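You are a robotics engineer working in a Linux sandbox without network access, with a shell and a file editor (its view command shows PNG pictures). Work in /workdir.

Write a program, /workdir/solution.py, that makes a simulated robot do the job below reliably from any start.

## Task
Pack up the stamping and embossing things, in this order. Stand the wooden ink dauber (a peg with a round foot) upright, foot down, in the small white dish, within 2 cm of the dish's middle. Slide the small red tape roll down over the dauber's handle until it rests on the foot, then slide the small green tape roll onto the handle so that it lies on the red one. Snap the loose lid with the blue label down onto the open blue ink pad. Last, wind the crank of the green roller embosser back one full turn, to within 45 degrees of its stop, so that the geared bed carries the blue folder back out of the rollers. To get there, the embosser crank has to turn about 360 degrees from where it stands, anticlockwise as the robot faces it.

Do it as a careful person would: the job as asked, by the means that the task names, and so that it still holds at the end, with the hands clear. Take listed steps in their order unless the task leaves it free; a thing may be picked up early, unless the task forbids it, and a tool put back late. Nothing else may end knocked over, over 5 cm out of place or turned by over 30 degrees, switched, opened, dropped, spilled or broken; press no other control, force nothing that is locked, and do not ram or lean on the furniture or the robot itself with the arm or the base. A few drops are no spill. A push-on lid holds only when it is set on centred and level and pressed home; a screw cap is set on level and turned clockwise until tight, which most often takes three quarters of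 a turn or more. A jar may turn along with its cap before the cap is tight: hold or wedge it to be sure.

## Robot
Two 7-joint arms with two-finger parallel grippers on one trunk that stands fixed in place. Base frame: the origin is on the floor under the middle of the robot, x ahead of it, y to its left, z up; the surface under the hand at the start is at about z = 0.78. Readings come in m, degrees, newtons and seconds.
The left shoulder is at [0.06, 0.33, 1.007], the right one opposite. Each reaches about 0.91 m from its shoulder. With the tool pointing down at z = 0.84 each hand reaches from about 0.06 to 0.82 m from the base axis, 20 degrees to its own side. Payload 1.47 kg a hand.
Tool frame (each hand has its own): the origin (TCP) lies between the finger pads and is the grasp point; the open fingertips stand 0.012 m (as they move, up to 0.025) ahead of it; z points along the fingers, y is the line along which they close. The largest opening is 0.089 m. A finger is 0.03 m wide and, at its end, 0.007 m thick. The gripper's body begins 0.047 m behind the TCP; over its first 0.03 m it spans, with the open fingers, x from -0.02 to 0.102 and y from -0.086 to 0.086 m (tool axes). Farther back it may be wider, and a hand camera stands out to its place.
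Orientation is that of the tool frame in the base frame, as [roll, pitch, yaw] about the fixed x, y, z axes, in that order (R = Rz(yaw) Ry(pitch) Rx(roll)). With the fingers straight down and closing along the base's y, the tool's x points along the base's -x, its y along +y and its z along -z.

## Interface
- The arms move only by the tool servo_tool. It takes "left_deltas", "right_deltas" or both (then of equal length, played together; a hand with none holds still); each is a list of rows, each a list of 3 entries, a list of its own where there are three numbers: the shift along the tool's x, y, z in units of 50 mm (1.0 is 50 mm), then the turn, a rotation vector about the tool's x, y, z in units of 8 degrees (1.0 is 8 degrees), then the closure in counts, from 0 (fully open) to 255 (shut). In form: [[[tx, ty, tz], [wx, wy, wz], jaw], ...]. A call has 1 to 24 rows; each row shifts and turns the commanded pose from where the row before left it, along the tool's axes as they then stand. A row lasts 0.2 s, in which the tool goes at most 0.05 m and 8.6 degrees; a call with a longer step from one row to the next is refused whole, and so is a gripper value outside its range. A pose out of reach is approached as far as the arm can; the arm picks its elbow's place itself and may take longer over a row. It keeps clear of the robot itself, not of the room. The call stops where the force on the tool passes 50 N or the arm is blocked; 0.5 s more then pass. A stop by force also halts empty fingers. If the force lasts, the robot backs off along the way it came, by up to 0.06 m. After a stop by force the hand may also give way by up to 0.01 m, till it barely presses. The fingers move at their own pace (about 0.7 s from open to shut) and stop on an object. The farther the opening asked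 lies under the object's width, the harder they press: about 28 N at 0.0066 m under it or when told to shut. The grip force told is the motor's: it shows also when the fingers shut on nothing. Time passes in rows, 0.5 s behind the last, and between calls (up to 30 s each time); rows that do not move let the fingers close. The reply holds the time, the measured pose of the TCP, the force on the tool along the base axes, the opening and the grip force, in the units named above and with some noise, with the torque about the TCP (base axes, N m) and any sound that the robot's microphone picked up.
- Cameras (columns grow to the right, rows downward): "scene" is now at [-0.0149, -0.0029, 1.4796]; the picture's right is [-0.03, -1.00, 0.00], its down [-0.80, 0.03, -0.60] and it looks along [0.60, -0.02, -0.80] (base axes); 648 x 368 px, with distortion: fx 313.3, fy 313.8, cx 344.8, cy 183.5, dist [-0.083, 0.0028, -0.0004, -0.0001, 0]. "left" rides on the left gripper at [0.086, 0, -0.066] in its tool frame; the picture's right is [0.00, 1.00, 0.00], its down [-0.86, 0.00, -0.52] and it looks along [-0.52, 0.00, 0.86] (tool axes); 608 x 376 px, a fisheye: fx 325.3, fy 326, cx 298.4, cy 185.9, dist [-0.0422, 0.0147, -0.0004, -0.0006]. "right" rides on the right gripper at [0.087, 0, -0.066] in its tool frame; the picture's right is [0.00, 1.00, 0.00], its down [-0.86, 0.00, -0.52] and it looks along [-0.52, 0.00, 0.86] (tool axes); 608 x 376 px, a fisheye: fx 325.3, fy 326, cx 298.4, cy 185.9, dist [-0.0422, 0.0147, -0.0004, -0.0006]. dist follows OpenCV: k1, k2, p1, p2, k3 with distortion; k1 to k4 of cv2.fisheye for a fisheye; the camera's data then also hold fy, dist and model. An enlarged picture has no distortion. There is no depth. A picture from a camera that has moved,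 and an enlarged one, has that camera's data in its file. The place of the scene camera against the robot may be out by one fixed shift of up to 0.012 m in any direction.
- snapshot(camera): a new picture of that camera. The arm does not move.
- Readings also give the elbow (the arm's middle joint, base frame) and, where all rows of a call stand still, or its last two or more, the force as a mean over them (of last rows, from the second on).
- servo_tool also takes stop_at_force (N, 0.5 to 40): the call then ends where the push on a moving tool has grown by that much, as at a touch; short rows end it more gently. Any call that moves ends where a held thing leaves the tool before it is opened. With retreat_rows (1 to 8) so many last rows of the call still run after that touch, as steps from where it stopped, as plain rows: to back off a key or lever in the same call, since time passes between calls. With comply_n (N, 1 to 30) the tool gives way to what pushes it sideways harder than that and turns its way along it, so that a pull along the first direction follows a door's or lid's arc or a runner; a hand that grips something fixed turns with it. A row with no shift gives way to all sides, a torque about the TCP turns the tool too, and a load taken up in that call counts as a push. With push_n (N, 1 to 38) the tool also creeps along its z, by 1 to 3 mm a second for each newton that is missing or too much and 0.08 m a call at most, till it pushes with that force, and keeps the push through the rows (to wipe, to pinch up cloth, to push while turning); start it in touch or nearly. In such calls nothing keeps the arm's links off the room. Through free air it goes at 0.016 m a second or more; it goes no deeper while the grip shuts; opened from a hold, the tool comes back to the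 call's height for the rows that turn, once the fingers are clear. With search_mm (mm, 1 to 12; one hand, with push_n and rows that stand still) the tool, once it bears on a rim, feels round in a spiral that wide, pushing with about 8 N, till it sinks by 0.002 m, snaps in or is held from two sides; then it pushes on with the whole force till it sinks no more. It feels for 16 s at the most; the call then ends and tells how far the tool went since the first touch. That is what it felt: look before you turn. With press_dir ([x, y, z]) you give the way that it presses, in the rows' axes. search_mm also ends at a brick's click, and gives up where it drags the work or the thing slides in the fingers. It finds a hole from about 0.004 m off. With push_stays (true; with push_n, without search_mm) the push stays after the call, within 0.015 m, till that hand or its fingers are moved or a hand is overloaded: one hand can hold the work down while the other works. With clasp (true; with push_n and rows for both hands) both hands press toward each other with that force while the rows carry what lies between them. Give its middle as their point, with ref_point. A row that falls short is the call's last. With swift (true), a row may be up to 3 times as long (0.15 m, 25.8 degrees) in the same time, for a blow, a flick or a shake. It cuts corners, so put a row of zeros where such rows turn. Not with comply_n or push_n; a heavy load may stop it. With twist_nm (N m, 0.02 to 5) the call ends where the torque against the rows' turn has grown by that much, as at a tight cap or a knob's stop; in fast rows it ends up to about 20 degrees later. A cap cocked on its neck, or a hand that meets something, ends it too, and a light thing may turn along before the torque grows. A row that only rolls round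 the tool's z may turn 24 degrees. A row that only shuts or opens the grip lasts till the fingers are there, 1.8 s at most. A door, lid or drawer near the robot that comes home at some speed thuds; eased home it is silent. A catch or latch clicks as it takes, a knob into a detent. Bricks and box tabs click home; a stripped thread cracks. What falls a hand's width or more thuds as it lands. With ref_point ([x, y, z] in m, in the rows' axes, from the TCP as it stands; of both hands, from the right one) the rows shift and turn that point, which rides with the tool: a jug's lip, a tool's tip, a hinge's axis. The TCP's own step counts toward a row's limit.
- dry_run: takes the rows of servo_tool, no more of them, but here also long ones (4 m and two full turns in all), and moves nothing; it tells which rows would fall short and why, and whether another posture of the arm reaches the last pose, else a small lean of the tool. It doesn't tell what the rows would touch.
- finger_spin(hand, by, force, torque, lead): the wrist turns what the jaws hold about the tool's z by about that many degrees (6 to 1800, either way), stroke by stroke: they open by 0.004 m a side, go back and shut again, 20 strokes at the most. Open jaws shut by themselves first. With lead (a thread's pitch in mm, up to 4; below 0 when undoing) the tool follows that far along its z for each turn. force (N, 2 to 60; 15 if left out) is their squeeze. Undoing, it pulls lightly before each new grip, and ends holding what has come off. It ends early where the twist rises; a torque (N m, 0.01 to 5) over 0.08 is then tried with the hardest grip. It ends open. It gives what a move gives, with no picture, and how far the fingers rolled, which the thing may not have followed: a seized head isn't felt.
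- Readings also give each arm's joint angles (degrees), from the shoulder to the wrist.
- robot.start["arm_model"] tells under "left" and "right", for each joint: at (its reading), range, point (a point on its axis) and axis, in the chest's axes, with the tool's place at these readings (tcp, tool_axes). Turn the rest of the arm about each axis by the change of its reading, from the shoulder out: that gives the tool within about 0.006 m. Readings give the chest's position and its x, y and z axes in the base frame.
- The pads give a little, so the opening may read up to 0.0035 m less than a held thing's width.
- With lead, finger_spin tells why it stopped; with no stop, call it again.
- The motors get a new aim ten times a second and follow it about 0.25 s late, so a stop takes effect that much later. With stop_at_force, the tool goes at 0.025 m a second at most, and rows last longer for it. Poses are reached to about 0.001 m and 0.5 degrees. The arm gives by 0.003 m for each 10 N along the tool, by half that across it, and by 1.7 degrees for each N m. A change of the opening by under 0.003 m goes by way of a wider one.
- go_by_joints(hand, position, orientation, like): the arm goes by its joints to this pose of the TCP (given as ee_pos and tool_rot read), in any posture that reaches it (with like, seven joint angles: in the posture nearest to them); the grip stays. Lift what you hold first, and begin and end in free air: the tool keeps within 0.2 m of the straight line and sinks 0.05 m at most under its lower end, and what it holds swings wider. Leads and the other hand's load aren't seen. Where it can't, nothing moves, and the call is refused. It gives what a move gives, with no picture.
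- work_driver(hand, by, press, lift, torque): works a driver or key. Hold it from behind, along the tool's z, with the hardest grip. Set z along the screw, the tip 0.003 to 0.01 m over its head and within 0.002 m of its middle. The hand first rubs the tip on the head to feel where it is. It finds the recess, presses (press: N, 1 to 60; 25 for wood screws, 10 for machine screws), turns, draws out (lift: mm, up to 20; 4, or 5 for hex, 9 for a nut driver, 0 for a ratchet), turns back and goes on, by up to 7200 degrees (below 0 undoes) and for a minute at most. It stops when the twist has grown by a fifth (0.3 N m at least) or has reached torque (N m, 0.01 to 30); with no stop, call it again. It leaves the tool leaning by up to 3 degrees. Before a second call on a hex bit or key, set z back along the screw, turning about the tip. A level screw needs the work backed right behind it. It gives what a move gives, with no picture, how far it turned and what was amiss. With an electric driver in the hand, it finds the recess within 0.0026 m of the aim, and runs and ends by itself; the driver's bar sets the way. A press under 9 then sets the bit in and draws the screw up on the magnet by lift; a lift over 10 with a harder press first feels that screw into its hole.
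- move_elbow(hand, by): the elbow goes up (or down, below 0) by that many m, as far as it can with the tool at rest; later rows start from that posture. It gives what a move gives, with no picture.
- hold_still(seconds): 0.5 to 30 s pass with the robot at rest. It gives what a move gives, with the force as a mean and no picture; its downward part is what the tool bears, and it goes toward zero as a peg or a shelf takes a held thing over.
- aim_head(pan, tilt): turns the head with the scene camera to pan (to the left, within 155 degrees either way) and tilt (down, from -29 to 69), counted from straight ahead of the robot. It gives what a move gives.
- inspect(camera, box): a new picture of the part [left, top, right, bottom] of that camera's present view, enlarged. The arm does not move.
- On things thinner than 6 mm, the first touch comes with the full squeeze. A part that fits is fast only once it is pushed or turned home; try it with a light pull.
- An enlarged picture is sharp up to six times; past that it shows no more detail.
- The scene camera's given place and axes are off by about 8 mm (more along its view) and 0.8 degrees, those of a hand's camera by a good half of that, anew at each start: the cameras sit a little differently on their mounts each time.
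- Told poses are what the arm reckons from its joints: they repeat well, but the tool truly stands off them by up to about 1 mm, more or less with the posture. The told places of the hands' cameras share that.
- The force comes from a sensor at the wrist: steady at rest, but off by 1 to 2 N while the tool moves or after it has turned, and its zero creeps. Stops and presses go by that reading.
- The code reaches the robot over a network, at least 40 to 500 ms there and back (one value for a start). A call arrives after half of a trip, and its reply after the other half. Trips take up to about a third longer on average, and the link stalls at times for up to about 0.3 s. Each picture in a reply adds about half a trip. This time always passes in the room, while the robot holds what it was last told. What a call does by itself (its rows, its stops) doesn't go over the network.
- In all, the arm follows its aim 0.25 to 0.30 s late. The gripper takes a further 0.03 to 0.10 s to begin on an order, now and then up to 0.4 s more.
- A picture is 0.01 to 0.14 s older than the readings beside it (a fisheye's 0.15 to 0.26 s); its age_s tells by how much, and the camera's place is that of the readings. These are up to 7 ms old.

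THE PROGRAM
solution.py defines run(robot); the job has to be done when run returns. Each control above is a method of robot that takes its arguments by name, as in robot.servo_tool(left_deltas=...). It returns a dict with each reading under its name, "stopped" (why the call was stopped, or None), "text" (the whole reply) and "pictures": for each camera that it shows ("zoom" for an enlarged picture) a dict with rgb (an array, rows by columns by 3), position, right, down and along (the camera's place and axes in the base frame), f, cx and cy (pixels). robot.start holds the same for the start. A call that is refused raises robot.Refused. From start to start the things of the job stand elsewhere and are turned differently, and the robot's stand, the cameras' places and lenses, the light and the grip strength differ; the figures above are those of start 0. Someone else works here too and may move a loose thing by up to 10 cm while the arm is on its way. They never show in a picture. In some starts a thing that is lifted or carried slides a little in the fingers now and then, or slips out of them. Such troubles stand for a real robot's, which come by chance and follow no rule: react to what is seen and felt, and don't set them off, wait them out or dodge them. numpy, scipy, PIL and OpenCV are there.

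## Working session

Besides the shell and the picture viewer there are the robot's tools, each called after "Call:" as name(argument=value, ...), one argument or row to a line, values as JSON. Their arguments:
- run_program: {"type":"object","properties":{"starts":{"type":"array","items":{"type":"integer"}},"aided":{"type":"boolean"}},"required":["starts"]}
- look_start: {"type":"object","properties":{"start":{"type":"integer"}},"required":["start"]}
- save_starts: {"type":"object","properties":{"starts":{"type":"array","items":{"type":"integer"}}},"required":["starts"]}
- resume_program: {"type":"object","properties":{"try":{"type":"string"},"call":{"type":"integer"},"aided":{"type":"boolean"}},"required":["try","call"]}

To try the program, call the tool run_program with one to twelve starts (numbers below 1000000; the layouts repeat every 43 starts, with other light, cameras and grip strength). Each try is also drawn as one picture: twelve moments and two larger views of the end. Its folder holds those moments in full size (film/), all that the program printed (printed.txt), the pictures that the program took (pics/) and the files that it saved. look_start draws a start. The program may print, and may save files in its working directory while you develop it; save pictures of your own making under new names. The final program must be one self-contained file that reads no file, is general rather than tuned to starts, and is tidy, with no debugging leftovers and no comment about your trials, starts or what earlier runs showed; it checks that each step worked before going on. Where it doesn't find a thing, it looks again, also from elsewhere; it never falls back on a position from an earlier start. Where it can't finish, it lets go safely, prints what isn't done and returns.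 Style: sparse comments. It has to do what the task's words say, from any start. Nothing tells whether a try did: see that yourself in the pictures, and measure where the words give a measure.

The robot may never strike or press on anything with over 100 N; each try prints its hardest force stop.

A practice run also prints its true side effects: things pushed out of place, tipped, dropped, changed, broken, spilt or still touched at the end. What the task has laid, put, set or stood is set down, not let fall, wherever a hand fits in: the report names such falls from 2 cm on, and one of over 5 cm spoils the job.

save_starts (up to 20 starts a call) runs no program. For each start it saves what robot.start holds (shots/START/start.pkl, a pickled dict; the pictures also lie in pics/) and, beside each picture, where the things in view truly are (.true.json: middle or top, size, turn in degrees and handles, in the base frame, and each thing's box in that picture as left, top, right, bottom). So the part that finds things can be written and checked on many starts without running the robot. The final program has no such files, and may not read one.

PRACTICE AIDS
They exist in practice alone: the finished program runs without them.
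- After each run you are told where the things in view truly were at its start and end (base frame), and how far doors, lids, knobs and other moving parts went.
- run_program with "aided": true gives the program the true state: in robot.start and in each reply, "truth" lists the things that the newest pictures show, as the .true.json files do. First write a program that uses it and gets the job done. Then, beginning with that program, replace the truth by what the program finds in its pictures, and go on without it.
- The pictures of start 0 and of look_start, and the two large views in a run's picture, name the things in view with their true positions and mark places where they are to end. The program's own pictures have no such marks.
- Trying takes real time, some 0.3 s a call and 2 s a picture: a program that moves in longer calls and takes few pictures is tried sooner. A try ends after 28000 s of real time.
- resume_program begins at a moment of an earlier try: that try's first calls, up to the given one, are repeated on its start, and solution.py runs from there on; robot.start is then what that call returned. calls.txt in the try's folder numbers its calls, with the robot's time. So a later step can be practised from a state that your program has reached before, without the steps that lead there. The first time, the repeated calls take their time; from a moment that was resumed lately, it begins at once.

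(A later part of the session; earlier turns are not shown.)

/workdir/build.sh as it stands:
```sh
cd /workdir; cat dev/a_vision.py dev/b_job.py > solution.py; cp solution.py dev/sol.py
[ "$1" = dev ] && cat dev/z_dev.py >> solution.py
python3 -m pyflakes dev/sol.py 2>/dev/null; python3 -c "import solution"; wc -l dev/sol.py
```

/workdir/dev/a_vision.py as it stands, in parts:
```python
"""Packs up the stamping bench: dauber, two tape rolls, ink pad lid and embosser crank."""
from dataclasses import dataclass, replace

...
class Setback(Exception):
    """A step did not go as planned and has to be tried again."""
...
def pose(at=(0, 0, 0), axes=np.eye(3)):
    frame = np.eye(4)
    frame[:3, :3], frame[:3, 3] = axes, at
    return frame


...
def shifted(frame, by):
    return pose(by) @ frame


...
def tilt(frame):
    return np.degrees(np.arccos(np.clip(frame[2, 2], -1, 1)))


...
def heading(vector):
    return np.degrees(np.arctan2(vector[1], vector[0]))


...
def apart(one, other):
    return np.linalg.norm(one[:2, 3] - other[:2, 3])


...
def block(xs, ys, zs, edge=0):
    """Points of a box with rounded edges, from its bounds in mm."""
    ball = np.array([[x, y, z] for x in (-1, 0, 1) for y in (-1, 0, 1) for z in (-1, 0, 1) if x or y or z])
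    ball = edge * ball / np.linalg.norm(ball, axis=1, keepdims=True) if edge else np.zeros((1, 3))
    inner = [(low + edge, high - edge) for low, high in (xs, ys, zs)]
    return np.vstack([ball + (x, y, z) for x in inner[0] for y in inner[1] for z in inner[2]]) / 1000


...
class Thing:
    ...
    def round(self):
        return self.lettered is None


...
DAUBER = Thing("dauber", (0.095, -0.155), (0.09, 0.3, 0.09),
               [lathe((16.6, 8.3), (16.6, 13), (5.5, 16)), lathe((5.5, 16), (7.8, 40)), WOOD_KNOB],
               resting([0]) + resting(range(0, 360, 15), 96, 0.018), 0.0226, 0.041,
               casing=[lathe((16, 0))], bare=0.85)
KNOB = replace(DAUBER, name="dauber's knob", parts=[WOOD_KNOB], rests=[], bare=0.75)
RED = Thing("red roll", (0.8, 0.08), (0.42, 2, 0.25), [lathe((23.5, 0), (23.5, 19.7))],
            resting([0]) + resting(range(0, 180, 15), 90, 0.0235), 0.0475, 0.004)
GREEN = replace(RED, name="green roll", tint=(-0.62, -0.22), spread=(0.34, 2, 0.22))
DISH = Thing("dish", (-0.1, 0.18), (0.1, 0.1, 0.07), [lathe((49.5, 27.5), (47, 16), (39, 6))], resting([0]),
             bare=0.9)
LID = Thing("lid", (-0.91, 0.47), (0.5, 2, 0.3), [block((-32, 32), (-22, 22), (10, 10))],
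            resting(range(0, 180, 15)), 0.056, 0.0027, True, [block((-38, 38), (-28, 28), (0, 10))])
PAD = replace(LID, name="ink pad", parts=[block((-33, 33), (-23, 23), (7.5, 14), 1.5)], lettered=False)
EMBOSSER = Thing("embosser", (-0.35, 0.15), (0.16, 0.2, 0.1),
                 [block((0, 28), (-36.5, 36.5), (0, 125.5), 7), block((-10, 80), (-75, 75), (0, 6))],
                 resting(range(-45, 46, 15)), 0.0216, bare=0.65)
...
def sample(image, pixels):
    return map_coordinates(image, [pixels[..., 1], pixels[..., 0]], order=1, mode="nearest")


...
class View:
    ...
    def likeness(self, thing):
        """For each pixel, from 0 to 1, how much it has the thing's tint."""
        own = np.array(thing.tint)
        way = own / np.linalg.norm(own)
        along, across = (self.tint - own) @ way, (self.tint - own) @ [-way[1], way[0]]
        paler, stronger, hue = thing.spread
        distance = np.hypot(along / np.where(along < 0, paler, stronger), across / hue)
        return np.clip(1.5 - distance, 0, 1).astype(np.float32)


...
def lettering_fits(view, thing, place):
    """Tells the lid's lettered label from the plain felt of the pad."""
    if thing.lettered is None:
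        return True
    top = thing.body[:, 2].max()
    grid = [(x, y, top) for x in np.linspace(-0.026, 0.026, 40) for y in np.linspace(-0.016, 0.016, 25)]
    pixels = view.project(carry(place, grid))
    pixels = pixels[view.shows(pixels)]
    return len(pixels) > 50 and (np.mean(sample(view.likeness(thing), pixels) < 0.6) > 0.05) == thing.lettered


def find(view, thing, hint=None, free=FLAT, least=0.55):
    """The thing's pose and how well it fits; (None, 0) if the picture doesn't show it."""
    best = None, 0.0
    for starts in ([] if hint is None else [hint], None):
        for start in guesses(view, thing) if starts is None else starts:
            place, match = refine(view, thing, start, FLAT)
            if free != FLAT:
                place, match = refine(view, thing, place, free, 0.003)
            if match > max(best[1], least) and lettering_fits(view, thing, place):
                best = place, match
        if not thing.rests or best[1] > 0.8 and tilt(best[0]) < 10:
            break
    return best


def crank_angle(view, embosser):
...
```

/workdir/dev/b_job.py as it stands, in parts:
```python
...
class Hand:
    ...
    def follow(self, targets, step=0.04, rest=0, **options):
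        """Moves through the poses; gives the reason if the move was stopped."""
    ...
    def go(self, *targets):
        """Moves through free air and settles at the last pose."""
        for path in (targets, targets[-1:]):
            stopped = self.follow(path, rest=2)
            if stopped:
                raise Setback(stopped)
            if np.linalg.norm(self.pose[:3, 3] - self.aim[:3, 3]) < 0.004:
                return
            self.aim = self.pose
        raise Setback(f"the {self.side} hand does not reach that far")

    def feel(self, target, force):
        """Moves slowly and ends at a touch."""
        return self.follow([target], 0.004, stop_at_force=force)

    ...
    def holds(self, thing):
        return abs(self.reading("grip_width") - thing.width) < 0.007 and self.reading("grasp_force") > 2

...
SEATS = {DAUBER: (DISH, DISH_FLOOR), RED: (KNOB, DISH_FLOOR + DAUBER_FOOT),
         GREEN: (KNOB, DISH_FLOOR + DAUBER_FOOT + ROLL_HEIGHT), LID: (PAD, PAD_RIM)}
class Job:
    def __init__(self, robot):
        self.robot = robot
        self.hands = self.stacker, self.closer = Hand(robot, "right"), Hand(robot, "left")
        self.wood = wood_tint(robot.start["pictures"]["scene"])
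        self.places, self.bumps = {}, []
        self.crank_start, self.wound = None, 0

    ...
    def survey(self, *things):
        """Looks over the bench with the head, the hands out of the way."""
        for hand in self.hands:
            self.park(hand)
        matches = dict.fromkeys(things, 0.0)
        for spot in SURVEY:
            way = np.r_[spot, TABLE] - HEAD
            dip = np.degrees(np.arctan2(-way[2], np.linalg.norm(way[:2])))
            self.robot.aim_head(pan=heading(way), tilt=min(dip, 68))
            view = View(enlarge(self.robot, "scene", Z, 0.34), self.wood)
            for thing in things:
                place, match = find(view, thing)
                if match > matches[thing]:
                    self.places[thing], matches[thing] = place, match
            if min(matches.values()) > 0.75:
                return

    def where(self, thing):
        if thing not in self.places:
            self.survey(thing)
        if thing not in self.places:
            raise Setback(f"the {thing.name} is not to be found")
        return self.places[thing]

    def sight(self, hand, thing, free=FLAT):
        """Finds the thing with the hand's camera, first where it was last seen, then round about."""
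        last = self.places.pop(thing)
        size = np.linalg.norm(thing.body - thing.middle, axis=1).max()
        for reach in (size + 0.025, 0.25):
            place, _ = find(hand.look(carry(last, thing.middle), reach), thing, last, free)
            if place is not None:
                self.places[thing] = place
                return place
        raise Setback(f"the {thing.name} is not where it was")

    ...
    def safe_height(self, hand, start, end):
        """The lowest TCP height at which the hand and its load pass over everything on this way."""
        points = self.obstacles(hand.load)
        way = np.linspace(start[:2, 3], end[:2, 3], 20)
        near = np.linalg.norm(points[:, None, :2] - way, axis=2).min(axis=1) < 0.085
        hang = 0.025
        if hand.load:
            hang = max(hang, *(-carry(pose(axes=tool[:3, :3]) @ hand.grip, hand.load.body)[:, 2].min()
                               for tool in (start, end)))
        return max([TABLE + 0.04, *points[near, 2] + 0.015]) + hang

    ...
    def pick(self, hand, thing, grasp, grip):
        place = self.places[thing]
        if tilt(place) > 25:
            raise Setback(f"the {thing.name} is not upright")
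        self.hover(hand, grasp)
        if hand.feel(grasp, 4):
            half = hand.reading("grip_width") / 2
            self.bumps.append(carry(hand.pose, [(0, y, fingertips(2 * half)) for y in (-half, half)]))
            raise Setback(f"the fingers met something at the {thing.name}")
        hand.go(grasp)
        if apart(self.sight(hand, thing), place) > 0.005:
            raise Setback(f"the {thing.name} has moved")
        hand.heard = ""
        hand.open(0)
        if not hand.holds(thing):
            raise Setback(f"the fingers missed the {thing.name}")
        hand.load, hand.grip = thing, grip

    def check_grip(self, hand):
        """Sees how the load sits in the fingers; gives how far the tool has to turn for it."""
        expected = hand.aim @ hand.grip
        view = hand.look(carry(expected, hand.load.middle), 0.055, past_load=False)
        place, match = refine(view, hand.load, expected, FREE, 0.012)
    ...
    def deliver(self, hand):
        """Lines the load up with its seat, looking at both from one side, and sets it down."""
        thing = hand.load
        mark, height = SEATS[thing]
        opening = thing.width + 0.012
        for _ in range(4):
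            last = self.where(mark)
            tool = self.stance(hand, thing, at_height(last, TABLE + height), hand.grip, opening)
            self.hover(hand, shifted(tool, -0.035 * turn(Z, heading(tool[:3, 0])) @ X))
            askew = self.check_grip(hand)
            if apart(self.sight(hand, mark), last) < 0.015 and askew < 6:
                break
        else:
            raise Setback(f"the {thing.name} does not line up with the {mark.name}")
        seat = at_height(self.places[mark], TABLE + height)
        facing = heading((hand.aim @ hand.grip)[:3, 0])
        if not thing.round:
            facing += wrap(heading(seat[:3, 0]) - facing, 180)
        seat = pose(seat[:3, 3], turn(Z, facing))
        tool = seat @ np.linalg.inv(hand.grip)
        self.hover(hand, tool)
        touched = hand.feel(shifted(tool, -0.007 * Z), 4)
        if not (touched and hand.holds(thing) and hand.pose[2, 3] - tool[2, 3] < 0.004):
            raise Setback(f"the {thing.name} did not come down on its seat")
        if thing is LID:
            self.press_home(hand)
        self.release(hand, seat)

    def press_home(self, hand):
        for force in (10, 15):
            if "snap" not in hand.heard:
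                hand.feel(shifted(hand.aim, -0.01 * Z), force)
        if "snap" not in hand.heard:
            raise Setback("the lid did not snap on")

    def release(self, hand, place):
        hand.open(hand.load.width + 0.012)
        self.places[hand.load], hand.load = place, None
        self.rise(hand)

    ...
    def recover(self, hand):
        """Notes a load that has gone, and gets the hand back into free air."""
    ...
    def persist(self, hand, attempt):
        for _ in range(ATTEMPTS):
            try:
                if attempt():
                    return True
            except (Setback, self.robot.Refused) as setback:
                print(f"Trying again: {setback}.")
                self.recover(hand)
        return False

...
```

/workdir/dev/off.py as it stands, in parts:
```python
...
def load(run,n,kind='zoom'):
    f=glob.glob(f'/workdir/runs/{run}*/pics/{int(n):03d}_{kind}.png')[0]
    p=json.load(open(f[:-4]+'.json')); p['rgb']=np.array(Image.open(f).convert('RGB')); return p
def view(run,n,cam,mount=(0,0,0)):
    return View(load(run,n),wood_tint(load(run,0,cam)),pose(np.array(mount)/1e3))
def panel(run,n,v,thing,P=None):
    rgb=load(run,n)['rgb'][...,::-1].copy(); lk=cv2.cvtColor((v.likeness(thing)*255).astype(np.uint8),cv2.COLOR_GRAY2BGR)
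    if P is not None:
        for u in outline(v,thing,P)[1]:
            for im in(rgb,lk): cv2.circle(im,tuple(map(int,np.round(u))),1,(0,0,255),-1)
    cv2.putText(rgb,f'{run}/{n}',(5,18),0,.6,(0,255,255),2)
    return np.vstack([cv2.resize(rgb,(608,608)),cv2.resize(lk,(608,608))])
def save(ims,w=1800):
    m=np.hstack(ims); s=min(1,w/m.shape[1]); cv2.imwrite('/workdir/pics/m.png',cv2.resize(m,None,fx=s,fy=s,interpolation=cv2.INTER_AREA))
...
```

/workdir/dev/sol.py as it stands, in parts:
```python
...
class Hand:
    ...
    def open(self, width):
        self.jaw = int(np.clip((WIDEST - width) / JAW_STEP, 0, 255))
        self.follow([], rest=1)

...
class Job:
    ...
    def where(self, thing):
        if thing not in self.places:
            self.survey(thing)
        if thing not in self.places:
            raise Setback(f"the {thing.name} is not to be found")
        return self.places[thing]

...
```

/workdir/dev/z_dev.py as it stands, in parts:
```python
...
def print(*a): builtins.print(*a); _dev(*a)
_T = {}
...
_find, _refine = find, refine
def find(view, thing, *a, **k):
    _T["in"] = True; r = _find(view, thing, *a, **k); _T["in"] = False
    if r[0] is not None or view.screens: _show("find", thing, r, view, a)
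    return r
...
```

Call:
run_program(
  starts=[0],
  aided=true,
)

```text
start 0: the program ran to its end; ended at 256 s after 171 calls; force stops 0; side effects: none; picture: runs/011_start0/film.png
truly, at the start (base frame, m): ink dauber middle [0.5, -0.23, 0.816], turned -90.0 degrees; bead dish top [0.54, -0.08, 0.784], turned -90.0 degrees; washi tape roll middle [0.37, -0.12, 0.79], turned -90.0 degrees; washi tape roll middle [0.37, -0.28, 0.79], turned -90.0 degrees; ink pad middle [0.42, 0.05, 0.787], turned -90.0 degrees; embosser crank middle [0.883, 0.13, 0.835], turned to 360.2 degrees (shut 0.0, open 1080.0); filming light switch middle [0.5, 0.081, 1.257], slid to -0.0 (shut 0.0, open 0.01); ink pad lid middle [0.42, 0.18, 0.785], turned -90.0 degrees; sorting dish middle [0.54, -0.08, 0.794], turned -90.0 degrees; scrap tray middle [0.575, 0.18, 0.792], turned -90.0 degrees; card offcut middle [0.575, 0.144, 0.784], turned -95.0 degrees; card offcut middle [0.575, 0.168, 0.784], turned -91.0 degrees; card offcut middle [0.575, 0.192, 0.784], turned -87.0 degrees; card offcut middle [0.575, 0.216, 0.784], turned -83.0 degrees
truly, at the end (base frame, m): ink dauber middle [0.54, -0.08, 0.82], turned -76.0 degrees; bead dish top [0.54, -0.08, 0.784], turned -90.0 degrees; washi tape roll middle [0.54, -0.08, 0.808], turned -95.0 degrees; washi tape roll middle [0.539, -0.08, 0.828], turned -111.0 degrees; ink pad middle [0.42, 0.05, 0.787], turned -90.0 degrees; embosser crank middle [0.883, 0.13, 0.835], turned to 360.2 degrees (shut 0.0, open 1080.0); ink pad lid middle [0.42, 0.18, 0.785], turned -90.0 degrees; scrap tray middle [0.575, 0.18, 0.792], turned -90.0 degrees; card offcut middle [0.575, 0.168, 0.784], turned -91.0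 degrees; card offcut middle [0.575, 0.192, 0.784], turned -87.0 degrees; card offcut middle [0.575, 0.144, 0.784], turned -95.0 degrees; card offcut middle [0.575, 0.216, 0.784], turned -83.0 degrees; card panel middle [0.66, 0.26, 0.78], turned -93.0 degrees; sorting dish middle [0.54, -0.08, 0.794], turned -90.0 degrees; card panel middle [0.76, 0.26, 0.78], turned -86.0 degrees; card insert middle [0.72, 0.385, 0.78], turned -90.0 degrees
truly, parts that move: embosser crank turns from 0 (shut) to 1080 (open) degrees: 360.2 at the start, 360.2 to 360.2 on the way, 360.2 at the end; filming light switch slides from 0 (shut) to 10 (open) mm: -0 at the start, -0 to -0 on the way, -0 at the end; ribbon bow turns from -9 (shut) to 60 (open) degrees: -4.5 at the start, -4.5 to -4.5 on the way, -4.5 at the end; ribbon bow turns from -4 (shut) to 60 (open) degrees: 0 at the start, 0 to 0 on the way, 0 at the end; card front turns from 0 (shut) to 172 (open) degrees: -0 at the start, -0 to -0 on the way, -0 at the end
Trying again: the lid is not where it was.
Trying again: the lid is not where it was.
Trying again: the lid is not where it was.
Trying again: the lid is not where it was.
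Trying again: the lid is not where it was.
Trying again: the lid is not where it was.
Trying again: the lid is not where it was.
Not done: the lid on the ink pad; the crank wound back.
```

```bash
cd /workdir; cut -c1-170 runs/011_start0/dev.txt | tail -n +10 | head -70
```

```text
  [11] find red roll 0.99 [ 373.4 -118.8  781.2] tilt 0.7 h 28.4 err [3.3 1.3 1.1] true tilt 0 yaw -90.0
  [13] find red roll 1.00 [ 370.1 -116.6  781.1] tilt 0.7 h 44.4 err [-0.   3.5  0.9] true tilt 0 yaw -90.0
  [15] find red roll 0.99 [ 373.  -118.6  781.2] tilt 0.7 h 30.4 err [2.9 1.4 1.1] true tilt 0 yaw -90.0
  [17] find red roll 0.99 [ 373.  -122.6  781.1] tilt 0.7 h 33.7 err [ 2.9 -2.5  0.9] true tilt 0 yaw -90.0
  mount [-0.5  2.6  2.9]
  [20] find dauber 0.86 [ 500.2 -230.7  779.6] tilt 0.6 h 4.0 err [ 0.1 -0.3 -0.4] true tilt 0 yaw -90.0
  [24] find dauber 0.84 [ 500.5 -229.9  779.6] tilt 0.6 h -16.4 err [ 0.6  0.5 -0.4] true tilt 0 yaw -90.0
  [27] held dauber 0.87 [524.9 -82.5 821.7] tilt 0.4 h 28.5 err [-0.8  0.4 -1.3] true tilt 1 yaw -75.0
  [28] find dish 0.94 [538.9 -80.9 780. ] tilt 0.0 h 29.7 err [-1.1 -0.9 -0.2] true tilt 0 yaw -90.0
  [30] held dauber 0.94 [508.1 -97.8 822.3] tilt 0.1 h 25.1 err [-0.9  0.3 -1.7] true tilt 1 yaw -76.0
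  [31] find dish 0.95 [538.9 -81.1 780. ] tilt 0.0 h 42.7 err [-1.1 -1.1 -0.2] true tilt 0 yaw -90.0
  [33] servo_tool right [0.5395, -0.0808, 0.8507] F [-0.2, 0.0, 1.0] w 0.0227 27.9 J [ -9  27  41 110 -22  51  16] ['the force on the tool changed by as much as w']
  [38] find dauber 0.92 [539.  -81.  783.7] tilt 0.7 h 113.2 err [-0.3 -0.7 -0.3] true tilt 0 yaw -76.0
  [39] find dish 0.83 [539.6 -80.8 780. ] tilt 0.0 h 57.9 err [-0.4 -0.8 -0.2] true tilt 0 yaw -90.0
  [42] find red roll 0.97 [ 369.9 -120.4  780. ] tilt 0.7 h 59.1 err [-0.2 -0.3 -0.2] true tilt 0 yaw -90.0
  [46] find red roll 0.96 [ 370.3 -119.6  780. ] tilt 0.7 h 83.1 err [ 0.2  0.4 -0.2] true tilt 0 yaw -90.0
  [49] held red roll 0.96 [508.  -97.5 869.4] tilt 1.0 h 27.1 err [-1.   0.6 -0.8] true tilt 0 yaw -95.0
  [50] find dauber's knob 0.82 [538.6 -80.3 784. ] tilt 0.0 h 156.6 err [-0.4 -0.3  0. ] true tilt 0 yaw -76.0
  [52] servo_tool right [0.5395, -0.0811, 0.8258] F [0.2, 0.0, 1.0] w 0.0476 27.2 J [-11  31  42 110 -25  50  16] ['the force on the tool changed by as much as w']
  [57] find red roll 0.81 [539.6 -80.8 798.9] tilt 0.4 h -2.9 err [-0.4  0.1  0.8] true tilt 1 yaw -95.0
  [60] find green roll 0.95 [ 369.8 -280.1  780.1] tilt 0.8 h 70.6 err [-0.2  0.  -0.1] true tilt 0 yaw -90.0
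  [64] find green roll 0.97 [ 370.6 -279.8  780.1] tilt 0.8 h 66.4 err [ 0.5  0.3 -0.1] true tilt 0 yaw -90.0
  [67] held green roll 0.96 [505.3 -69.3 869.8] tilt 0.7 h -17.4 err [-0.7  0.8 -1.3] true tilt 0 yaw -110.0
  [68] find dauber's knob 1.08 [538.9 -79.8 784. ] tilt 0.0 h -149.1 err [-1.1  0.2  0. ] true tilt 0 yaw -76.0
  [70] servo_tool right [0.5385, -0.0797, 0.8454] F [0.6, 0.1, 0.9] w 0.0476 26.6 J [-15  30  48 109 -28  53  64] ['the force on the tool changed by as much as w']
  [75] find green roll 0.97 [539.  -79.5 818.4] tilt 0.3 h -14.6 err [-0.   0.5  0.2] true tilt 1 yaw -111.0
  [80] find lid 0.87 [416.8 176.6 783.1] tilt 0.5 h 90.3 err [-3.2 -3.4  3.1] true tilt 0 yaw -90.0
  [82] find lid 0.97 [416.8 176.2 782.7] tilt 0.5 h 90.3 err [-3.2 -3.8  2.7] true tilt 0 yaw -90.0
  [84] find lid 0.00  
  [85] find lid 0.00  
Trying again: the lid is not where it was.
  [92] find lid 0.98 [433.6 198.4 780. ] tilt 0.0 h 89.8 err [13.6 18.4  0. ] true tilt 0 yaw -90.0
  [94] find lid 0.86 [417.  176.4 783.2] tilt 0.5 h 90.3 err [-3.  -3.6  3.2] true tilt 0 yaw -90.0
  [96] find lid 0.99 [416.9 176.5 782.8] tilt 0.5 h 90.3 err [-3.1 -3.4  2.8] true tilt 0 yaw -90.0
  [98] find lid 0.00  
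  [99] find lid 0.00  
Trying again: the lid is not where it was.
  [106] find lid 1.00 [433.6 198.4 780. ] tilt 0.0 h 89.8 err [13.6 18.4  0. ] true tilt 0 yaw -90.0
  [108] find lid 0.87 [416.7 176.5 783. ] tilt 0.4 h 90.3 err [-3.3 -3.5  3. ] true tilt 0 yaw -90.0
  [110] find lid 0.99 [416.7 176.2 782.5] tilt 0.5 h 90.2 err [-3.2 -3.8  2.5] true tilt 0 yaw -90.0
  [112] find lid 0.00  
  [113] find lid 0.00  
Trying again: the lid is not where it was.
  [120] find lid 1.00 [433.6 198.4 780. ] tilt 0.0 h 89.8 err [13.6 18.4  0. ] true tilt 0 yaw -90.0
  [122] find lid 0.86 [416.9 176.4 783.1] tilt 0.4 h 90.3 err [-3.1 -3.6  3.1] true tilt 0 yaw -90.0
  [124] find lid 0.99 [416.9 176.3 782.8] tilt 0.4 h 90.3 err [-3.  -3.7  2.8] true tilt 0 yaw -90.0
  [126] find lid 0.00  
  [127] find lid 0.00  
Trying again: the lid is not where it was.
  [134] find lid 1.00 [433.6 198.4 780. ] tilt 0.0 h 89.8 err [13.6 18.4 -0. ] true tilt 0 yaw -90.0
  [136] find lid 0.86 [416.8 176.4 782.9] tilt 0.5 h 90.3 err [-3.2 -3.6  2.9] true tilt 0 yaw -90.0
  [138] find lid 0.99 [417.  176.2 782.6] tilt 0.4 h 90.3 err [-3.  -3.8  2.6] true tilt 0 yaw -90.0
  [140] find lid 0.00  
  [141] find lid 0.00  
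Trying again: the lid is not where it was.
  [148] find lid 1.00 [433.6 198.4 780. ] tilt 0.0 h 89.8 err [13.6 18.4  0. ] true tilt 0 yaw -90.0
  [150] find lid 0.86 [416.8 176.3 782.9] tilt 0.5 h 90.3 err [-3.1 -3.6  2.9] true tilt 0 yaw -90.0
  [152] find lid 0.99 [416.8 176.3 782.8] tilt 0.5 h 90.2 err [-3.2 -3.6  2.8] true tilt 0 yaw -90.0
  [154] find lid 0.00  
  [155] find lid 0.00  
Trying again: the lid is not where it was.
  [162] find lid 1.00 [433.6 198.4 780. ] tilt 0.0 h 89.8 err [13.6 18.4  0. ] true tilt 0 yaw -90.0
  [164] find lid 0.86 [417.  176.3 782.9] tilt 0.5 h 90.3 err [-3.  -3.6  2.9] true tilt 0 yaw -90.0
  [166] find lid 0.98 [417.1 176.5 782.6] tilt 0.4 h 90.3 err [-2.9 -3.5  2.6] true tilt 0 yaw -90.0
  [168] find lid 0.00  
  [169] find lid 0.00  
Trying again: the lid is not where it was.
Not done: the lid on the ink pad; the crank wound back.
```

```bash
cd /workdir; cat >> dev/off.py <<'E'
import pickle
THINGS={t.name:t for t in(DAUBER,KNOB,RED,GREEN,DISH,LID,PAD,EMBOSSER)}
def fits(run):
    d=glob.glob(f'/workdir/runs/{run}*')[0]; L=pickle.load(open(d+'/fits.pkl','rb'))
    files=sorted(glob.glob(d+'/pics/*_zoom.json')); ns=sorted({e['n'] for e in L})
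    calls=[int(l.split()[0]) for l in open(d+'/calls.txt') if 'inspect' in l]
    for e in L: e['file']=int(os.path.basename(files[calls.index(e['n'])])[:3]) if e['n'] in calls else None; e['run']=run
    return L
def fview(e):
    v=view(e['run'],e['file'],e['cam']); v.camera=e['camera']; v.screens=e['screens']; return v
def show(run,ns,refit=False):
    o=[]
    for e in fits(run):
        if e['n'] in ns:
            v=fview(e); th=THINGS[e['thing']]; P=e['result'][0]
            if P is None and e['args']: P=e['args'][0]
            im=panel(run,e['file'],v,th,P)
            for s in v.screens: cv2.polylines(im,[np.round(s*608/v.size).astype(np.int32)],True,(0,255,0),1)
            o.append(im)
    save(o)
if __name__=='__main__': show(sys.argv[1],list(map(int,sys.argv[2:])))
E
cd dev; python3 off.py 011 80 82 84 85
```

```text
(no output)
```

View /workdir/pics/m.png

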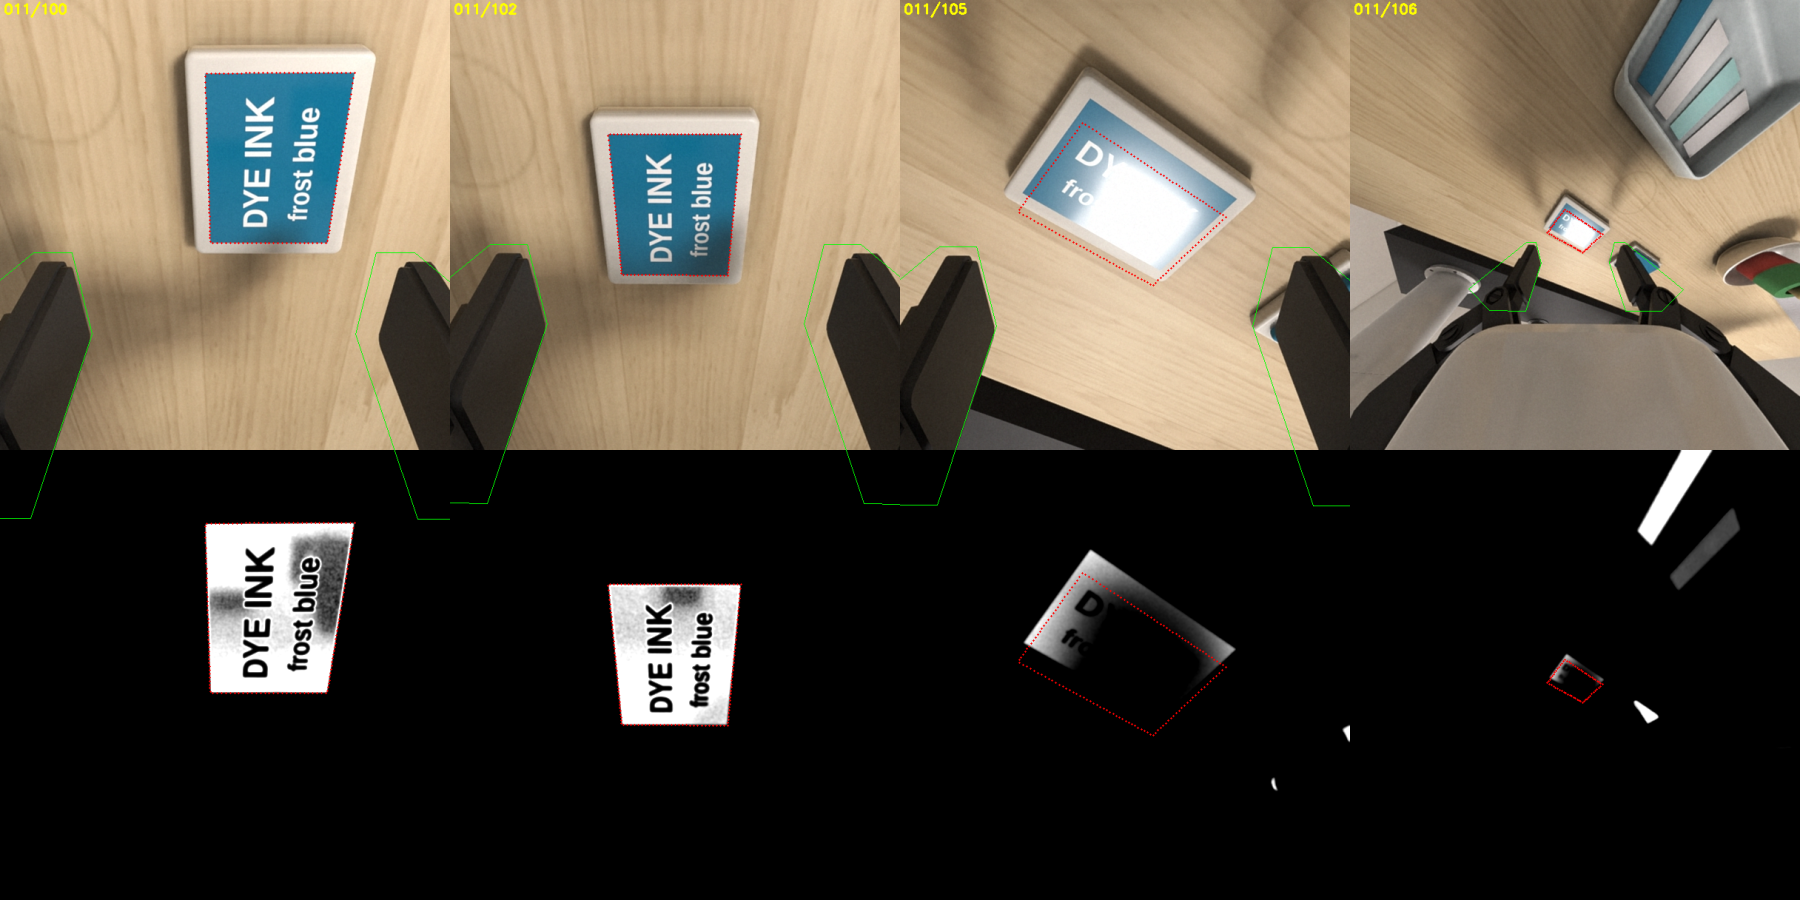

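```bash
cd /workdir; python3 - <<'E'
s=open('dev/a_vision.py').read()
s=s.replace('''        distance = np.hypot(along / np.where(along < 0, paler, stronger), across / hue)
''','''        hue = hue * (1 + np.maximum(along, 0) / np.linalg.norm(own))
        distance = np.hypot(along / np.where(along < 0, paler, stronger), across / hue)
''')
s=s.replace('''LID = Thing("lid", (-0.91, 0.47), (0.5, 2, 0.3),''','''LID = Thing("lid", (-0.7, 0.38), (0.42, 3, 0.25),''')
s=s.replace('''lettered=False)
''','''lettered=False)
LID_IN_GLARE = replace(LID, tint=(-0.2, 0.2), spread=(0.15, 3, 0.15), parts=[block((-38, 38), (-28, 28), (5, 10), 2)])
''')
s=s.replace("np.mean(sample(view.likeness(thing), pixels) < 0.6)","np.mean(sample(view.likeness(PAD), pixels) < 0.6)")
s=s.replace('''            break
    return best
''','''            break
    return find(view, LID_IN_GLARE, hint, free) if best[0] is None and thing is LID else best
''')
open('dev/a_vision.py','w').write(s)
E
sh build.sh dev; cat > dev/t3.py <<'E'
from off import *
o=[]
for e in fits('011'):
    if e['n'] in(8,80,82,84,85) and e['thing'] in('lid','ink pad'):
        v=fview(e); print(e['n'],e['thing'])
        for th in ((LID,LID_IN_GLARE) if e['thing']=='lid' else (PAD,)):
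            P,m=find(v,th,*(e['args'][:2] if e['args'] else ())); print('   ',None if P is None else (P[:3,3]*1e3,round(tilt(P),1),round(heading(P[:3,0]),1)),round(m,2))
            if e['n'] in(82,84): o.append(panel('011',e['file'],v,th,P))
save(o)
E
cd dev; python3 t3.py 2>&1 | sed 's/np.float64//g'
```

```text
866 dev/sol.py
8 lid
    (array([433.6, 198.4, 780. ]), (0.0), (89.8)) 1.0
    (array([782.6, 258.2, 780. ]), (0.0), (4.0)) 0.72
8 ink pad
    (array([432.7,  65.4, 780. ]), (0.0), (89.8)) 1.0
80 lid
    (array([416.8, 176.6, 783.1]), (0.5), (90.3)) 0.99
    (array([416.6, 177. , 783.2]), (1.3), (90.4)) 1.0
82 lid
    (array([416.8, 176.2, 782.7]), (0.5), (90.3)) 0.99
    (array([416.7, 176.6, 782.9]), (1.2), (90.3)) 1.0
84 lid
    (array([425.3, 179. , 783. ]), (0.0), (90.2)) 0.66
    (array([423.4, 177.9, 780.7]), (0.5), (90.4)) 0.91
85 lid
    (array([423.4, 178.3, 780. ]), (0.5), (90.7)) 0.9
    (array([423.4, 178.3, 780. ]), (0.5), (90.7)) 0.9
```

View /workdir/pics/m.png

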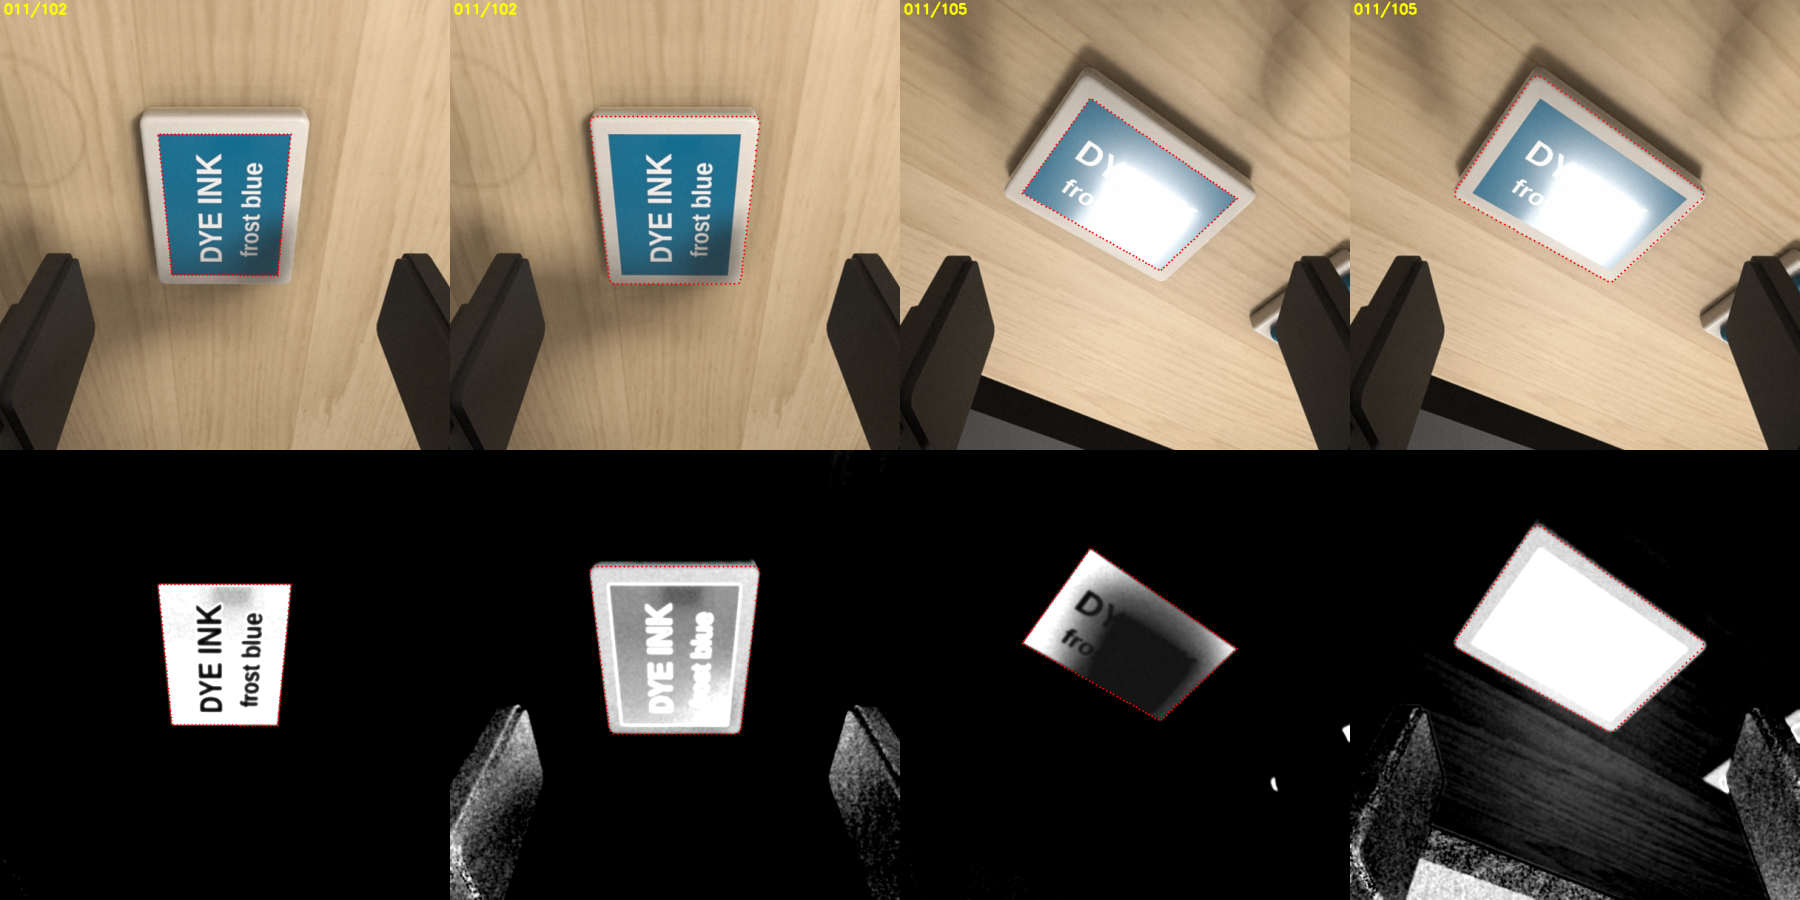

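```bash
cd /workdir; python3 - <<'E'
s=open('dev/a_vision.py').read()
s=s.replace('''    return find(view, LID_IN_GLARE, hint, free) if best[0] is None and thing is LID else best
''','''    if best[0] is None and thing is LID:
        place, match = find(view, LID_IN_GLARE, hint, free, 0.8)
        return place, 0.7 * match
    return best
''')
open('dev/a_vision.py','w').write(s)
s=open('dev/z_dev.py').read()
s=s.replace('''    _T["in"] = True; r = _find''','''    if _T.get("in"): return _find(view, thing, *a, **k)
    _T["in"] = True; r = _find''')
open('dev/z_dev.py','w').write(s)
E
sh build.sh dev
```

```text
869 dev/sol.py
```

Call:
run_program(
  starts=[0],
  aided=true,
)

```text
start 0: the program ran to its end; ended at 209 s after 147 calls; force stops 0; side effects: ink pad was pushed out of place; ink pad/cap is still touched; picture: runs/012_start0/film.png
truly, at the start (base frame, m): ink dauber middle [0.5, -0.23, 0.816], turned -90.0 degrees; bead dish top [0.54, -0.08, 0.784], turned -90.0 degrees; washi tape roll middle [0.37, -0.12, 0.79], turned -90.0 degrees; washi tape roll middle [0.37, -0.28, 0.79], turned -90.0 degrees; ink pad middle [0.42, 0.05, 0.787], turned -90.0 degrees; embosser crank middle [0.883, 0.13, 0.835], turned to 360.2 degrees (shut 0.0, open 1080.0); filming light switch middle [0.5, 0.081, 1.257], slid to -0.0 (shut 0.0, open 0.01); ink pad lid middle [0.42, 0.18, 0.785], turned -90.0 degrees; sorting dish middle [0.54, -0.08, 0.794], turned -90.0 degrees; scrap tray middle [0.575, 0.18, 0.792], turned -90.0 degrees; card offcut middle [0.575, 0.144, 0.784], turned -95.0 degrees; card offcut middle [0.575, 0.168, 0.784], turned -91.0 degrees; card offcut middle [0.575, 0.192, 0.784], turned -87.0 degrees; card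 offcut middle [0.575, 0.216, 0.784], turned -83.0 degrees
truly, at the end (base frame, m): ink dauber middle [0.541, -0.08, 0.82], turned -77.0 degrees; bead dish top [0.54, -0.08, 0.784], turned -90.0 degrees; washi tape roll middle [0.541, -0.08, 0.808], turned -78.0 degrees; washi tape roll middle [0.54, -0.08, 0.828], turned -71.0 degrees; ink pad middle [0.53, -0.215, 0.821], turned -48.0 degrees; embosser crank middle [0.883, 0.13, 0.835], turned to 360.2 degrees (shut 0.0, open 1080.0); ink pad lid middle [0.53, -0.215, 0.828], turned -48.0 degrees; sorting dish middle [0.54, -0.08, 0.794], turned -90.0 degrees; wax pick middle [0.637, -0.437, 0.79], turned 99.0 degrees; ribbon bow middle [0.734, -0.452, 0.789], turned to -4.5 degrees (shut -9.0, open 60.0); card strip middle [0.815, -0.09, 0.78], turned -84.0 degrees; card strip middle [0.815, -0.045, 0.78], turned -89.0 degrees; ribbon bow middle [0.738, -0.483, 0.792], turned to 0.0 degrees (shut -4.0, open 60.0); card front middle [0.729, -0.513, 0.788], turned to -0.0 degrees (shut 0.0, open 172.0); card strip middle [0.815, 0.0, 0.78], turned -94.0 degrees; card offcut middle [0.575, 0.144, 0.784], turned -95.0 degrees
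truly, parts that move: embosser crank turns from 0 (shut) to 1080 (open) degrees: 360.2 at the start, 360.2 to 360.2 on the way, 360.2 at the end; filming light switch slides from 0 (shut) to 10 (open) mm: -0 at the start, -0 to -0 on the way, -0 at the end; ribbon bow turns from -9 (shut) to 60 (open) degrees: -4.5 at the start, -4.5 to -4.5 on the way, -4.5 at the end; ribbon bow turns from -4 (shut) to 60 (open) degrees: 0 at the start, 0 to 0 on the way, 0 at the end; card front turns from 0 (shut) to 172 (open) degrees: -0 at the start, -0 to -0 on the way, -0 at the end
Trying again: the lid did not come down on its seat.
Trying again: the ink pad is not where it was.
Trying again: stopped in row 19 (left hand): the arm was blocked; the commanded pose is now the measured one.
Trying again: stopped in row 2 (left hand): the arm was blocked; the commanded pose is now the measured one.
Trying again: the left hand does not reach that far.
Trying again: the left hand does not reach that far.
Trying again: the left hand does not reach that far.
Not done: the lid on the ink pad; the crank wound back.
```

```bash
cd /workdir; cut -c1-170 runs/012_start0/dev.txt | tail -n +34 | head -50
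```

```text
  [70] servo_tool right [0.5388, -0.0805, 0.8446] F [0.1, 0.0, 0.3] w 0.048 27.6 J [-10  28  42 109 -23  52  15] ['the force on the tool changed by as much as w']
  [75] find green roll 0.96 [539.1 -79.6 818.3] tilt 0.2 h 19.3 err [-0.8  0.4  0.2] true tilt 1 yaw -71.0
  [80] find lid 0.99 [416.8 176.5 782.9] tilt 0.5 h 90.3 err [-3.2 -3.5  2.9] true tilt 0 yaw -90.0
  [82] find lid 0.99 [416.9 176.2 782.8] tilt 0.5 h 90.3 err [-3.  -3.7  2.8] true tilt 0 yaw -90.0
  [84] find lid 0.66 [425.4 178.9 783.1] tilt 0.0 h 90.1 err [ 5.4 -1.1  3.1] true tilt 0 yaw -90.0
  [86] find lid 1.00 [422.2 174.8 782.3] tilt 0.0 h 90.1 err [ 2.2 -5.2  2.3] true tilt 0 yaw -90.0
  [88] find lid 0.99 [417.3 176.1 782.6] tilt 0.0 h 90.2 err [-2.7 -3.9  2.6] true tilt 0 yaw -90.0
  mount [-3.7  1.5  4. ]
  [91] find lid 0.99 [420.5 179.5 780.1] tilt 0.4 h 90.3 err [ 0.6 -0.5  0.1] true tilt 0 yaw -90.0
  [95] find lid 0.99 [420.7 180.1 780.1] tilt 0.4 h 90.2 err [0.7 0.2 0.1] true tilt 0 yaw -90.0
  [98] held lid 0.99 [433.5 100.9 820.9] tilt 0.4 h -90.5 err [ 0.5 -0.1 -0.1] true tilt 0 yaw -91.0
  [99] find ink pad 1.00 [420.6  49.5 780. ] tilt 0.0 h 90.2 err [ 0.6 -0.5  0. ] true tilt 0 yaw -90.0
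  [101] held lid 0.99 [420.   85.1 821.2] tilt 0.3 h -89.6 err [1.  0.1 0.2] true tilt 1 yaw -90.0
  [102] find ink pad 1.00 [420.7  49.8 780. ] tilt 0.0 h 90.2 err [ 0.7 -0.2  0. ] true tilt 0 yaw -90.0
  [104] servo_tool left [0.4202, 0.048, 0.8158] F [-0.2, 0.1, -0.3] w 0.056 27.8 J [  7  13  31 131 -11  38 -44] ['snap', 'the force on the tool changed by as much as w']
Trying again: the lid did not come down on its seat.
  [108] held lid 0.99 [420.4  85.7 818. ] tilt 0.3 h -89.4 err [ 0.4 -0.3  0. ] true tilt 1 yaw -90.0
  [109] find ink pad 0.00  
  [110] find ink pad 0.00  
Trying again: the ink pad is not where it was.
  [124] find ink pad 0.71 [ 806.8 -945.1  780. ] tilt 0.0 h 87.9 err [  549.8 -1465.1   -33. ] true tilt 0 yaw 0.0
  [129] servo_tool left [0.4636, -0.033, 0.8981] F [0.3, 0.1, -0.9] w 0.056 27.4 J [  0  24  48 106 -22  59  21] ['the left forearm leant on something, up to 14', 'the ar
Trying again: stopped in row 19 (left hand): the arm was blocked; the commanded pose is now the measured one.
  [132] servo_tool left [0.4685, -0.0526, 0.8982] F [-0.1, 0.1, -0.6] w 0.056 28.4 J [  4  28  47 101 -23  61  21] ['the left forearm leant on something, up to 74', 'the 
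Trying again: stopped in row 2 (left hand): the arm was blocked; the commanded pose is now the measured one.
  [135] servo_tool left [0.5286, -0.2055, 0.8978] F [0.3, 0.2, -0.6] w 0.056 28.6 J [ 42  69  34  24 -32  90   8] ['the arm is stretched; short by 0.028 m and 2.']
  [137] servo_tool left [0.533, -0.2139, 0.8464] F [0.2, 0.0, -0.6] w 0.056 28.1 J [ 42  72  30  26 -29  85   8] ['the arm is stretched; short by 0.031 m and 2.']
Trying again: the left hand does not reach that far.
  [140] servo_tool left [0.5322, -0.214, 0.8503] F [0.3, 0.3, -0.7] w 0.056 27.1 J [ 43  73  30  23 -29  86   7] ['the arm is stretched; short by 0.04 m and 2.0']
  [141] servo_tool left [0.5314, -0.2148, 0.8501] F [-0.3, 0.0, -0.5] w 0.056 27.9 J [ 45  75  29  19 -28  88   6] ['the arm is stretched; short by 0.039 m and 2.']
Trying again: the left hand does not reach that far.
  [144] servo_tool left [0.5313, -0.2156, 0.8497] F [-0.3, 0.0, -0.3] w 0.056 27.8 J [ 44  74  29  21 -28  87   6] ['the arm is stretched; short by 0.039 m and 2.']
  [145] servo_tool left [0.5312, -0.2157, 0.8502] F [0.1, -0.5, 0.1] w 0.056 27.5 J [ 44  74  29  21 -28  87   6] ['the arm is stretched; short by 0.039 m and 2.']
Trying again: the left hand does not reach that far.
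Not done: the lid on the ink pad; the crank wound back.
```

```bash
cd /workdir; python3 - <<'E'
s=open('dev/b_job.py').read()
def rep(a,b):
    global s
    assert s.count(a)==1,(s.count(a),a); s=s.replace(a,b)
rep('''        for path in (targets, targets[-1:]):
            stopped = self.follow(path, rest=2)
            if stopped:
                raise Setback(stopped)
''','''        for path in (targets, targets[-1:]):
            start = self.aim[:3, 3]
            stopped = self.follow(path, rest=2)
            if stopped:
                if "left the tool" not in stopped:
                    back = (start - self.aim[:3, 3]) * [1, 1, 0]
                    self.follow([shifted(self.aim, back * min(1, 0.03 / (np.linalg.norm(back) + 1e-9)))])
                raise Setback(stopped)
''')
rep('''                if match > matches[thing]:
''','''                if match > matches[thing] and self.plausible(thing, place):
''')
rep('''    def where(self, thing):
''','''    def plausible(self, thing, place):
        """Whether a sighting is within reach, and not too far from where the thing went missing."""
        reach = min(apart(place, pose(hand.shoulder)) for hand in self.hands)
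        return (reach < (1.05 if thing is EMBOSSER else 0.75)
                and apart(place, self.missed.get(thing, place)) < (0.35 if thing in SEATS else 0.16))

    def where(self, thing):
''')
rep('''        self.places, self.bumps = {}, []''','''        self.places, self.missed, self.bumps = {}, {}, []''')
rep('''        last = self.places.pop(thing)
''','''        last = self.missed[thing] = self.places.pop(thing)
''')
rep('''            if place is not None:
                self.places[thing] = place
''','''            if place is not None and self.plausible(thing, place):
                self.places[thing] = place
''')
rep("axis=2).min(axis=1) < 0.085","axis=2).min(axis=1) < 0.07")
rep('''        if not (touched and hand.holds(thing) and hand.pose[2, 3] - tool[2, 3] < 0.004):
            raise Setback(f"the {thing.name} did not come down on its seat")
        if thing is LID:
            self.press_home(hand)
        self.release(hand, seat)
''','''        if not hand.holds(thing):
            raise Setback(f"the {thing.name} left the fingers")
        if thing is LID:
            self.press_home(hand)
        elif not touched or hand.pose[2, 3] - tool[2, 3] > 0.005:
            raise Setback(f"the {thing.name} did not come down on its seat")
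        self.release(hand, seat)
''')
rep('''        for force in (10, 15):
            if "snap" not in hand.heard:
                hand.feel(shifted(hand.aim, -0.01 * Z), force)
        if "snap" not in hand.heard:
            raise Setback("the lid did not snap on")
''','''        for force in (8, 20):
            hand.feel(shifted(hand.aim, -0.012 * Z), force)
            if "snap" in hand.heard:
                return
        raise Setback("the lid did not snap on")
''')
rep('''                print(f"Trying again: {setback}.")
                self.recover(hand)
''','''                print(f"Setback: {setback}.")
                with suppress(Setback):
                    self.recover(hand)
''')
open('dev/b_job.py','w').write(s)
s=open('dev/a_vision.py').read()
rep("from dataclasses import","from contextlib import suppress\nfrom dataclasses import")
open('dev/a_vision.py','w').write(s)
E
sh build.sh dev
```

```text
883 dev/sol.py
```

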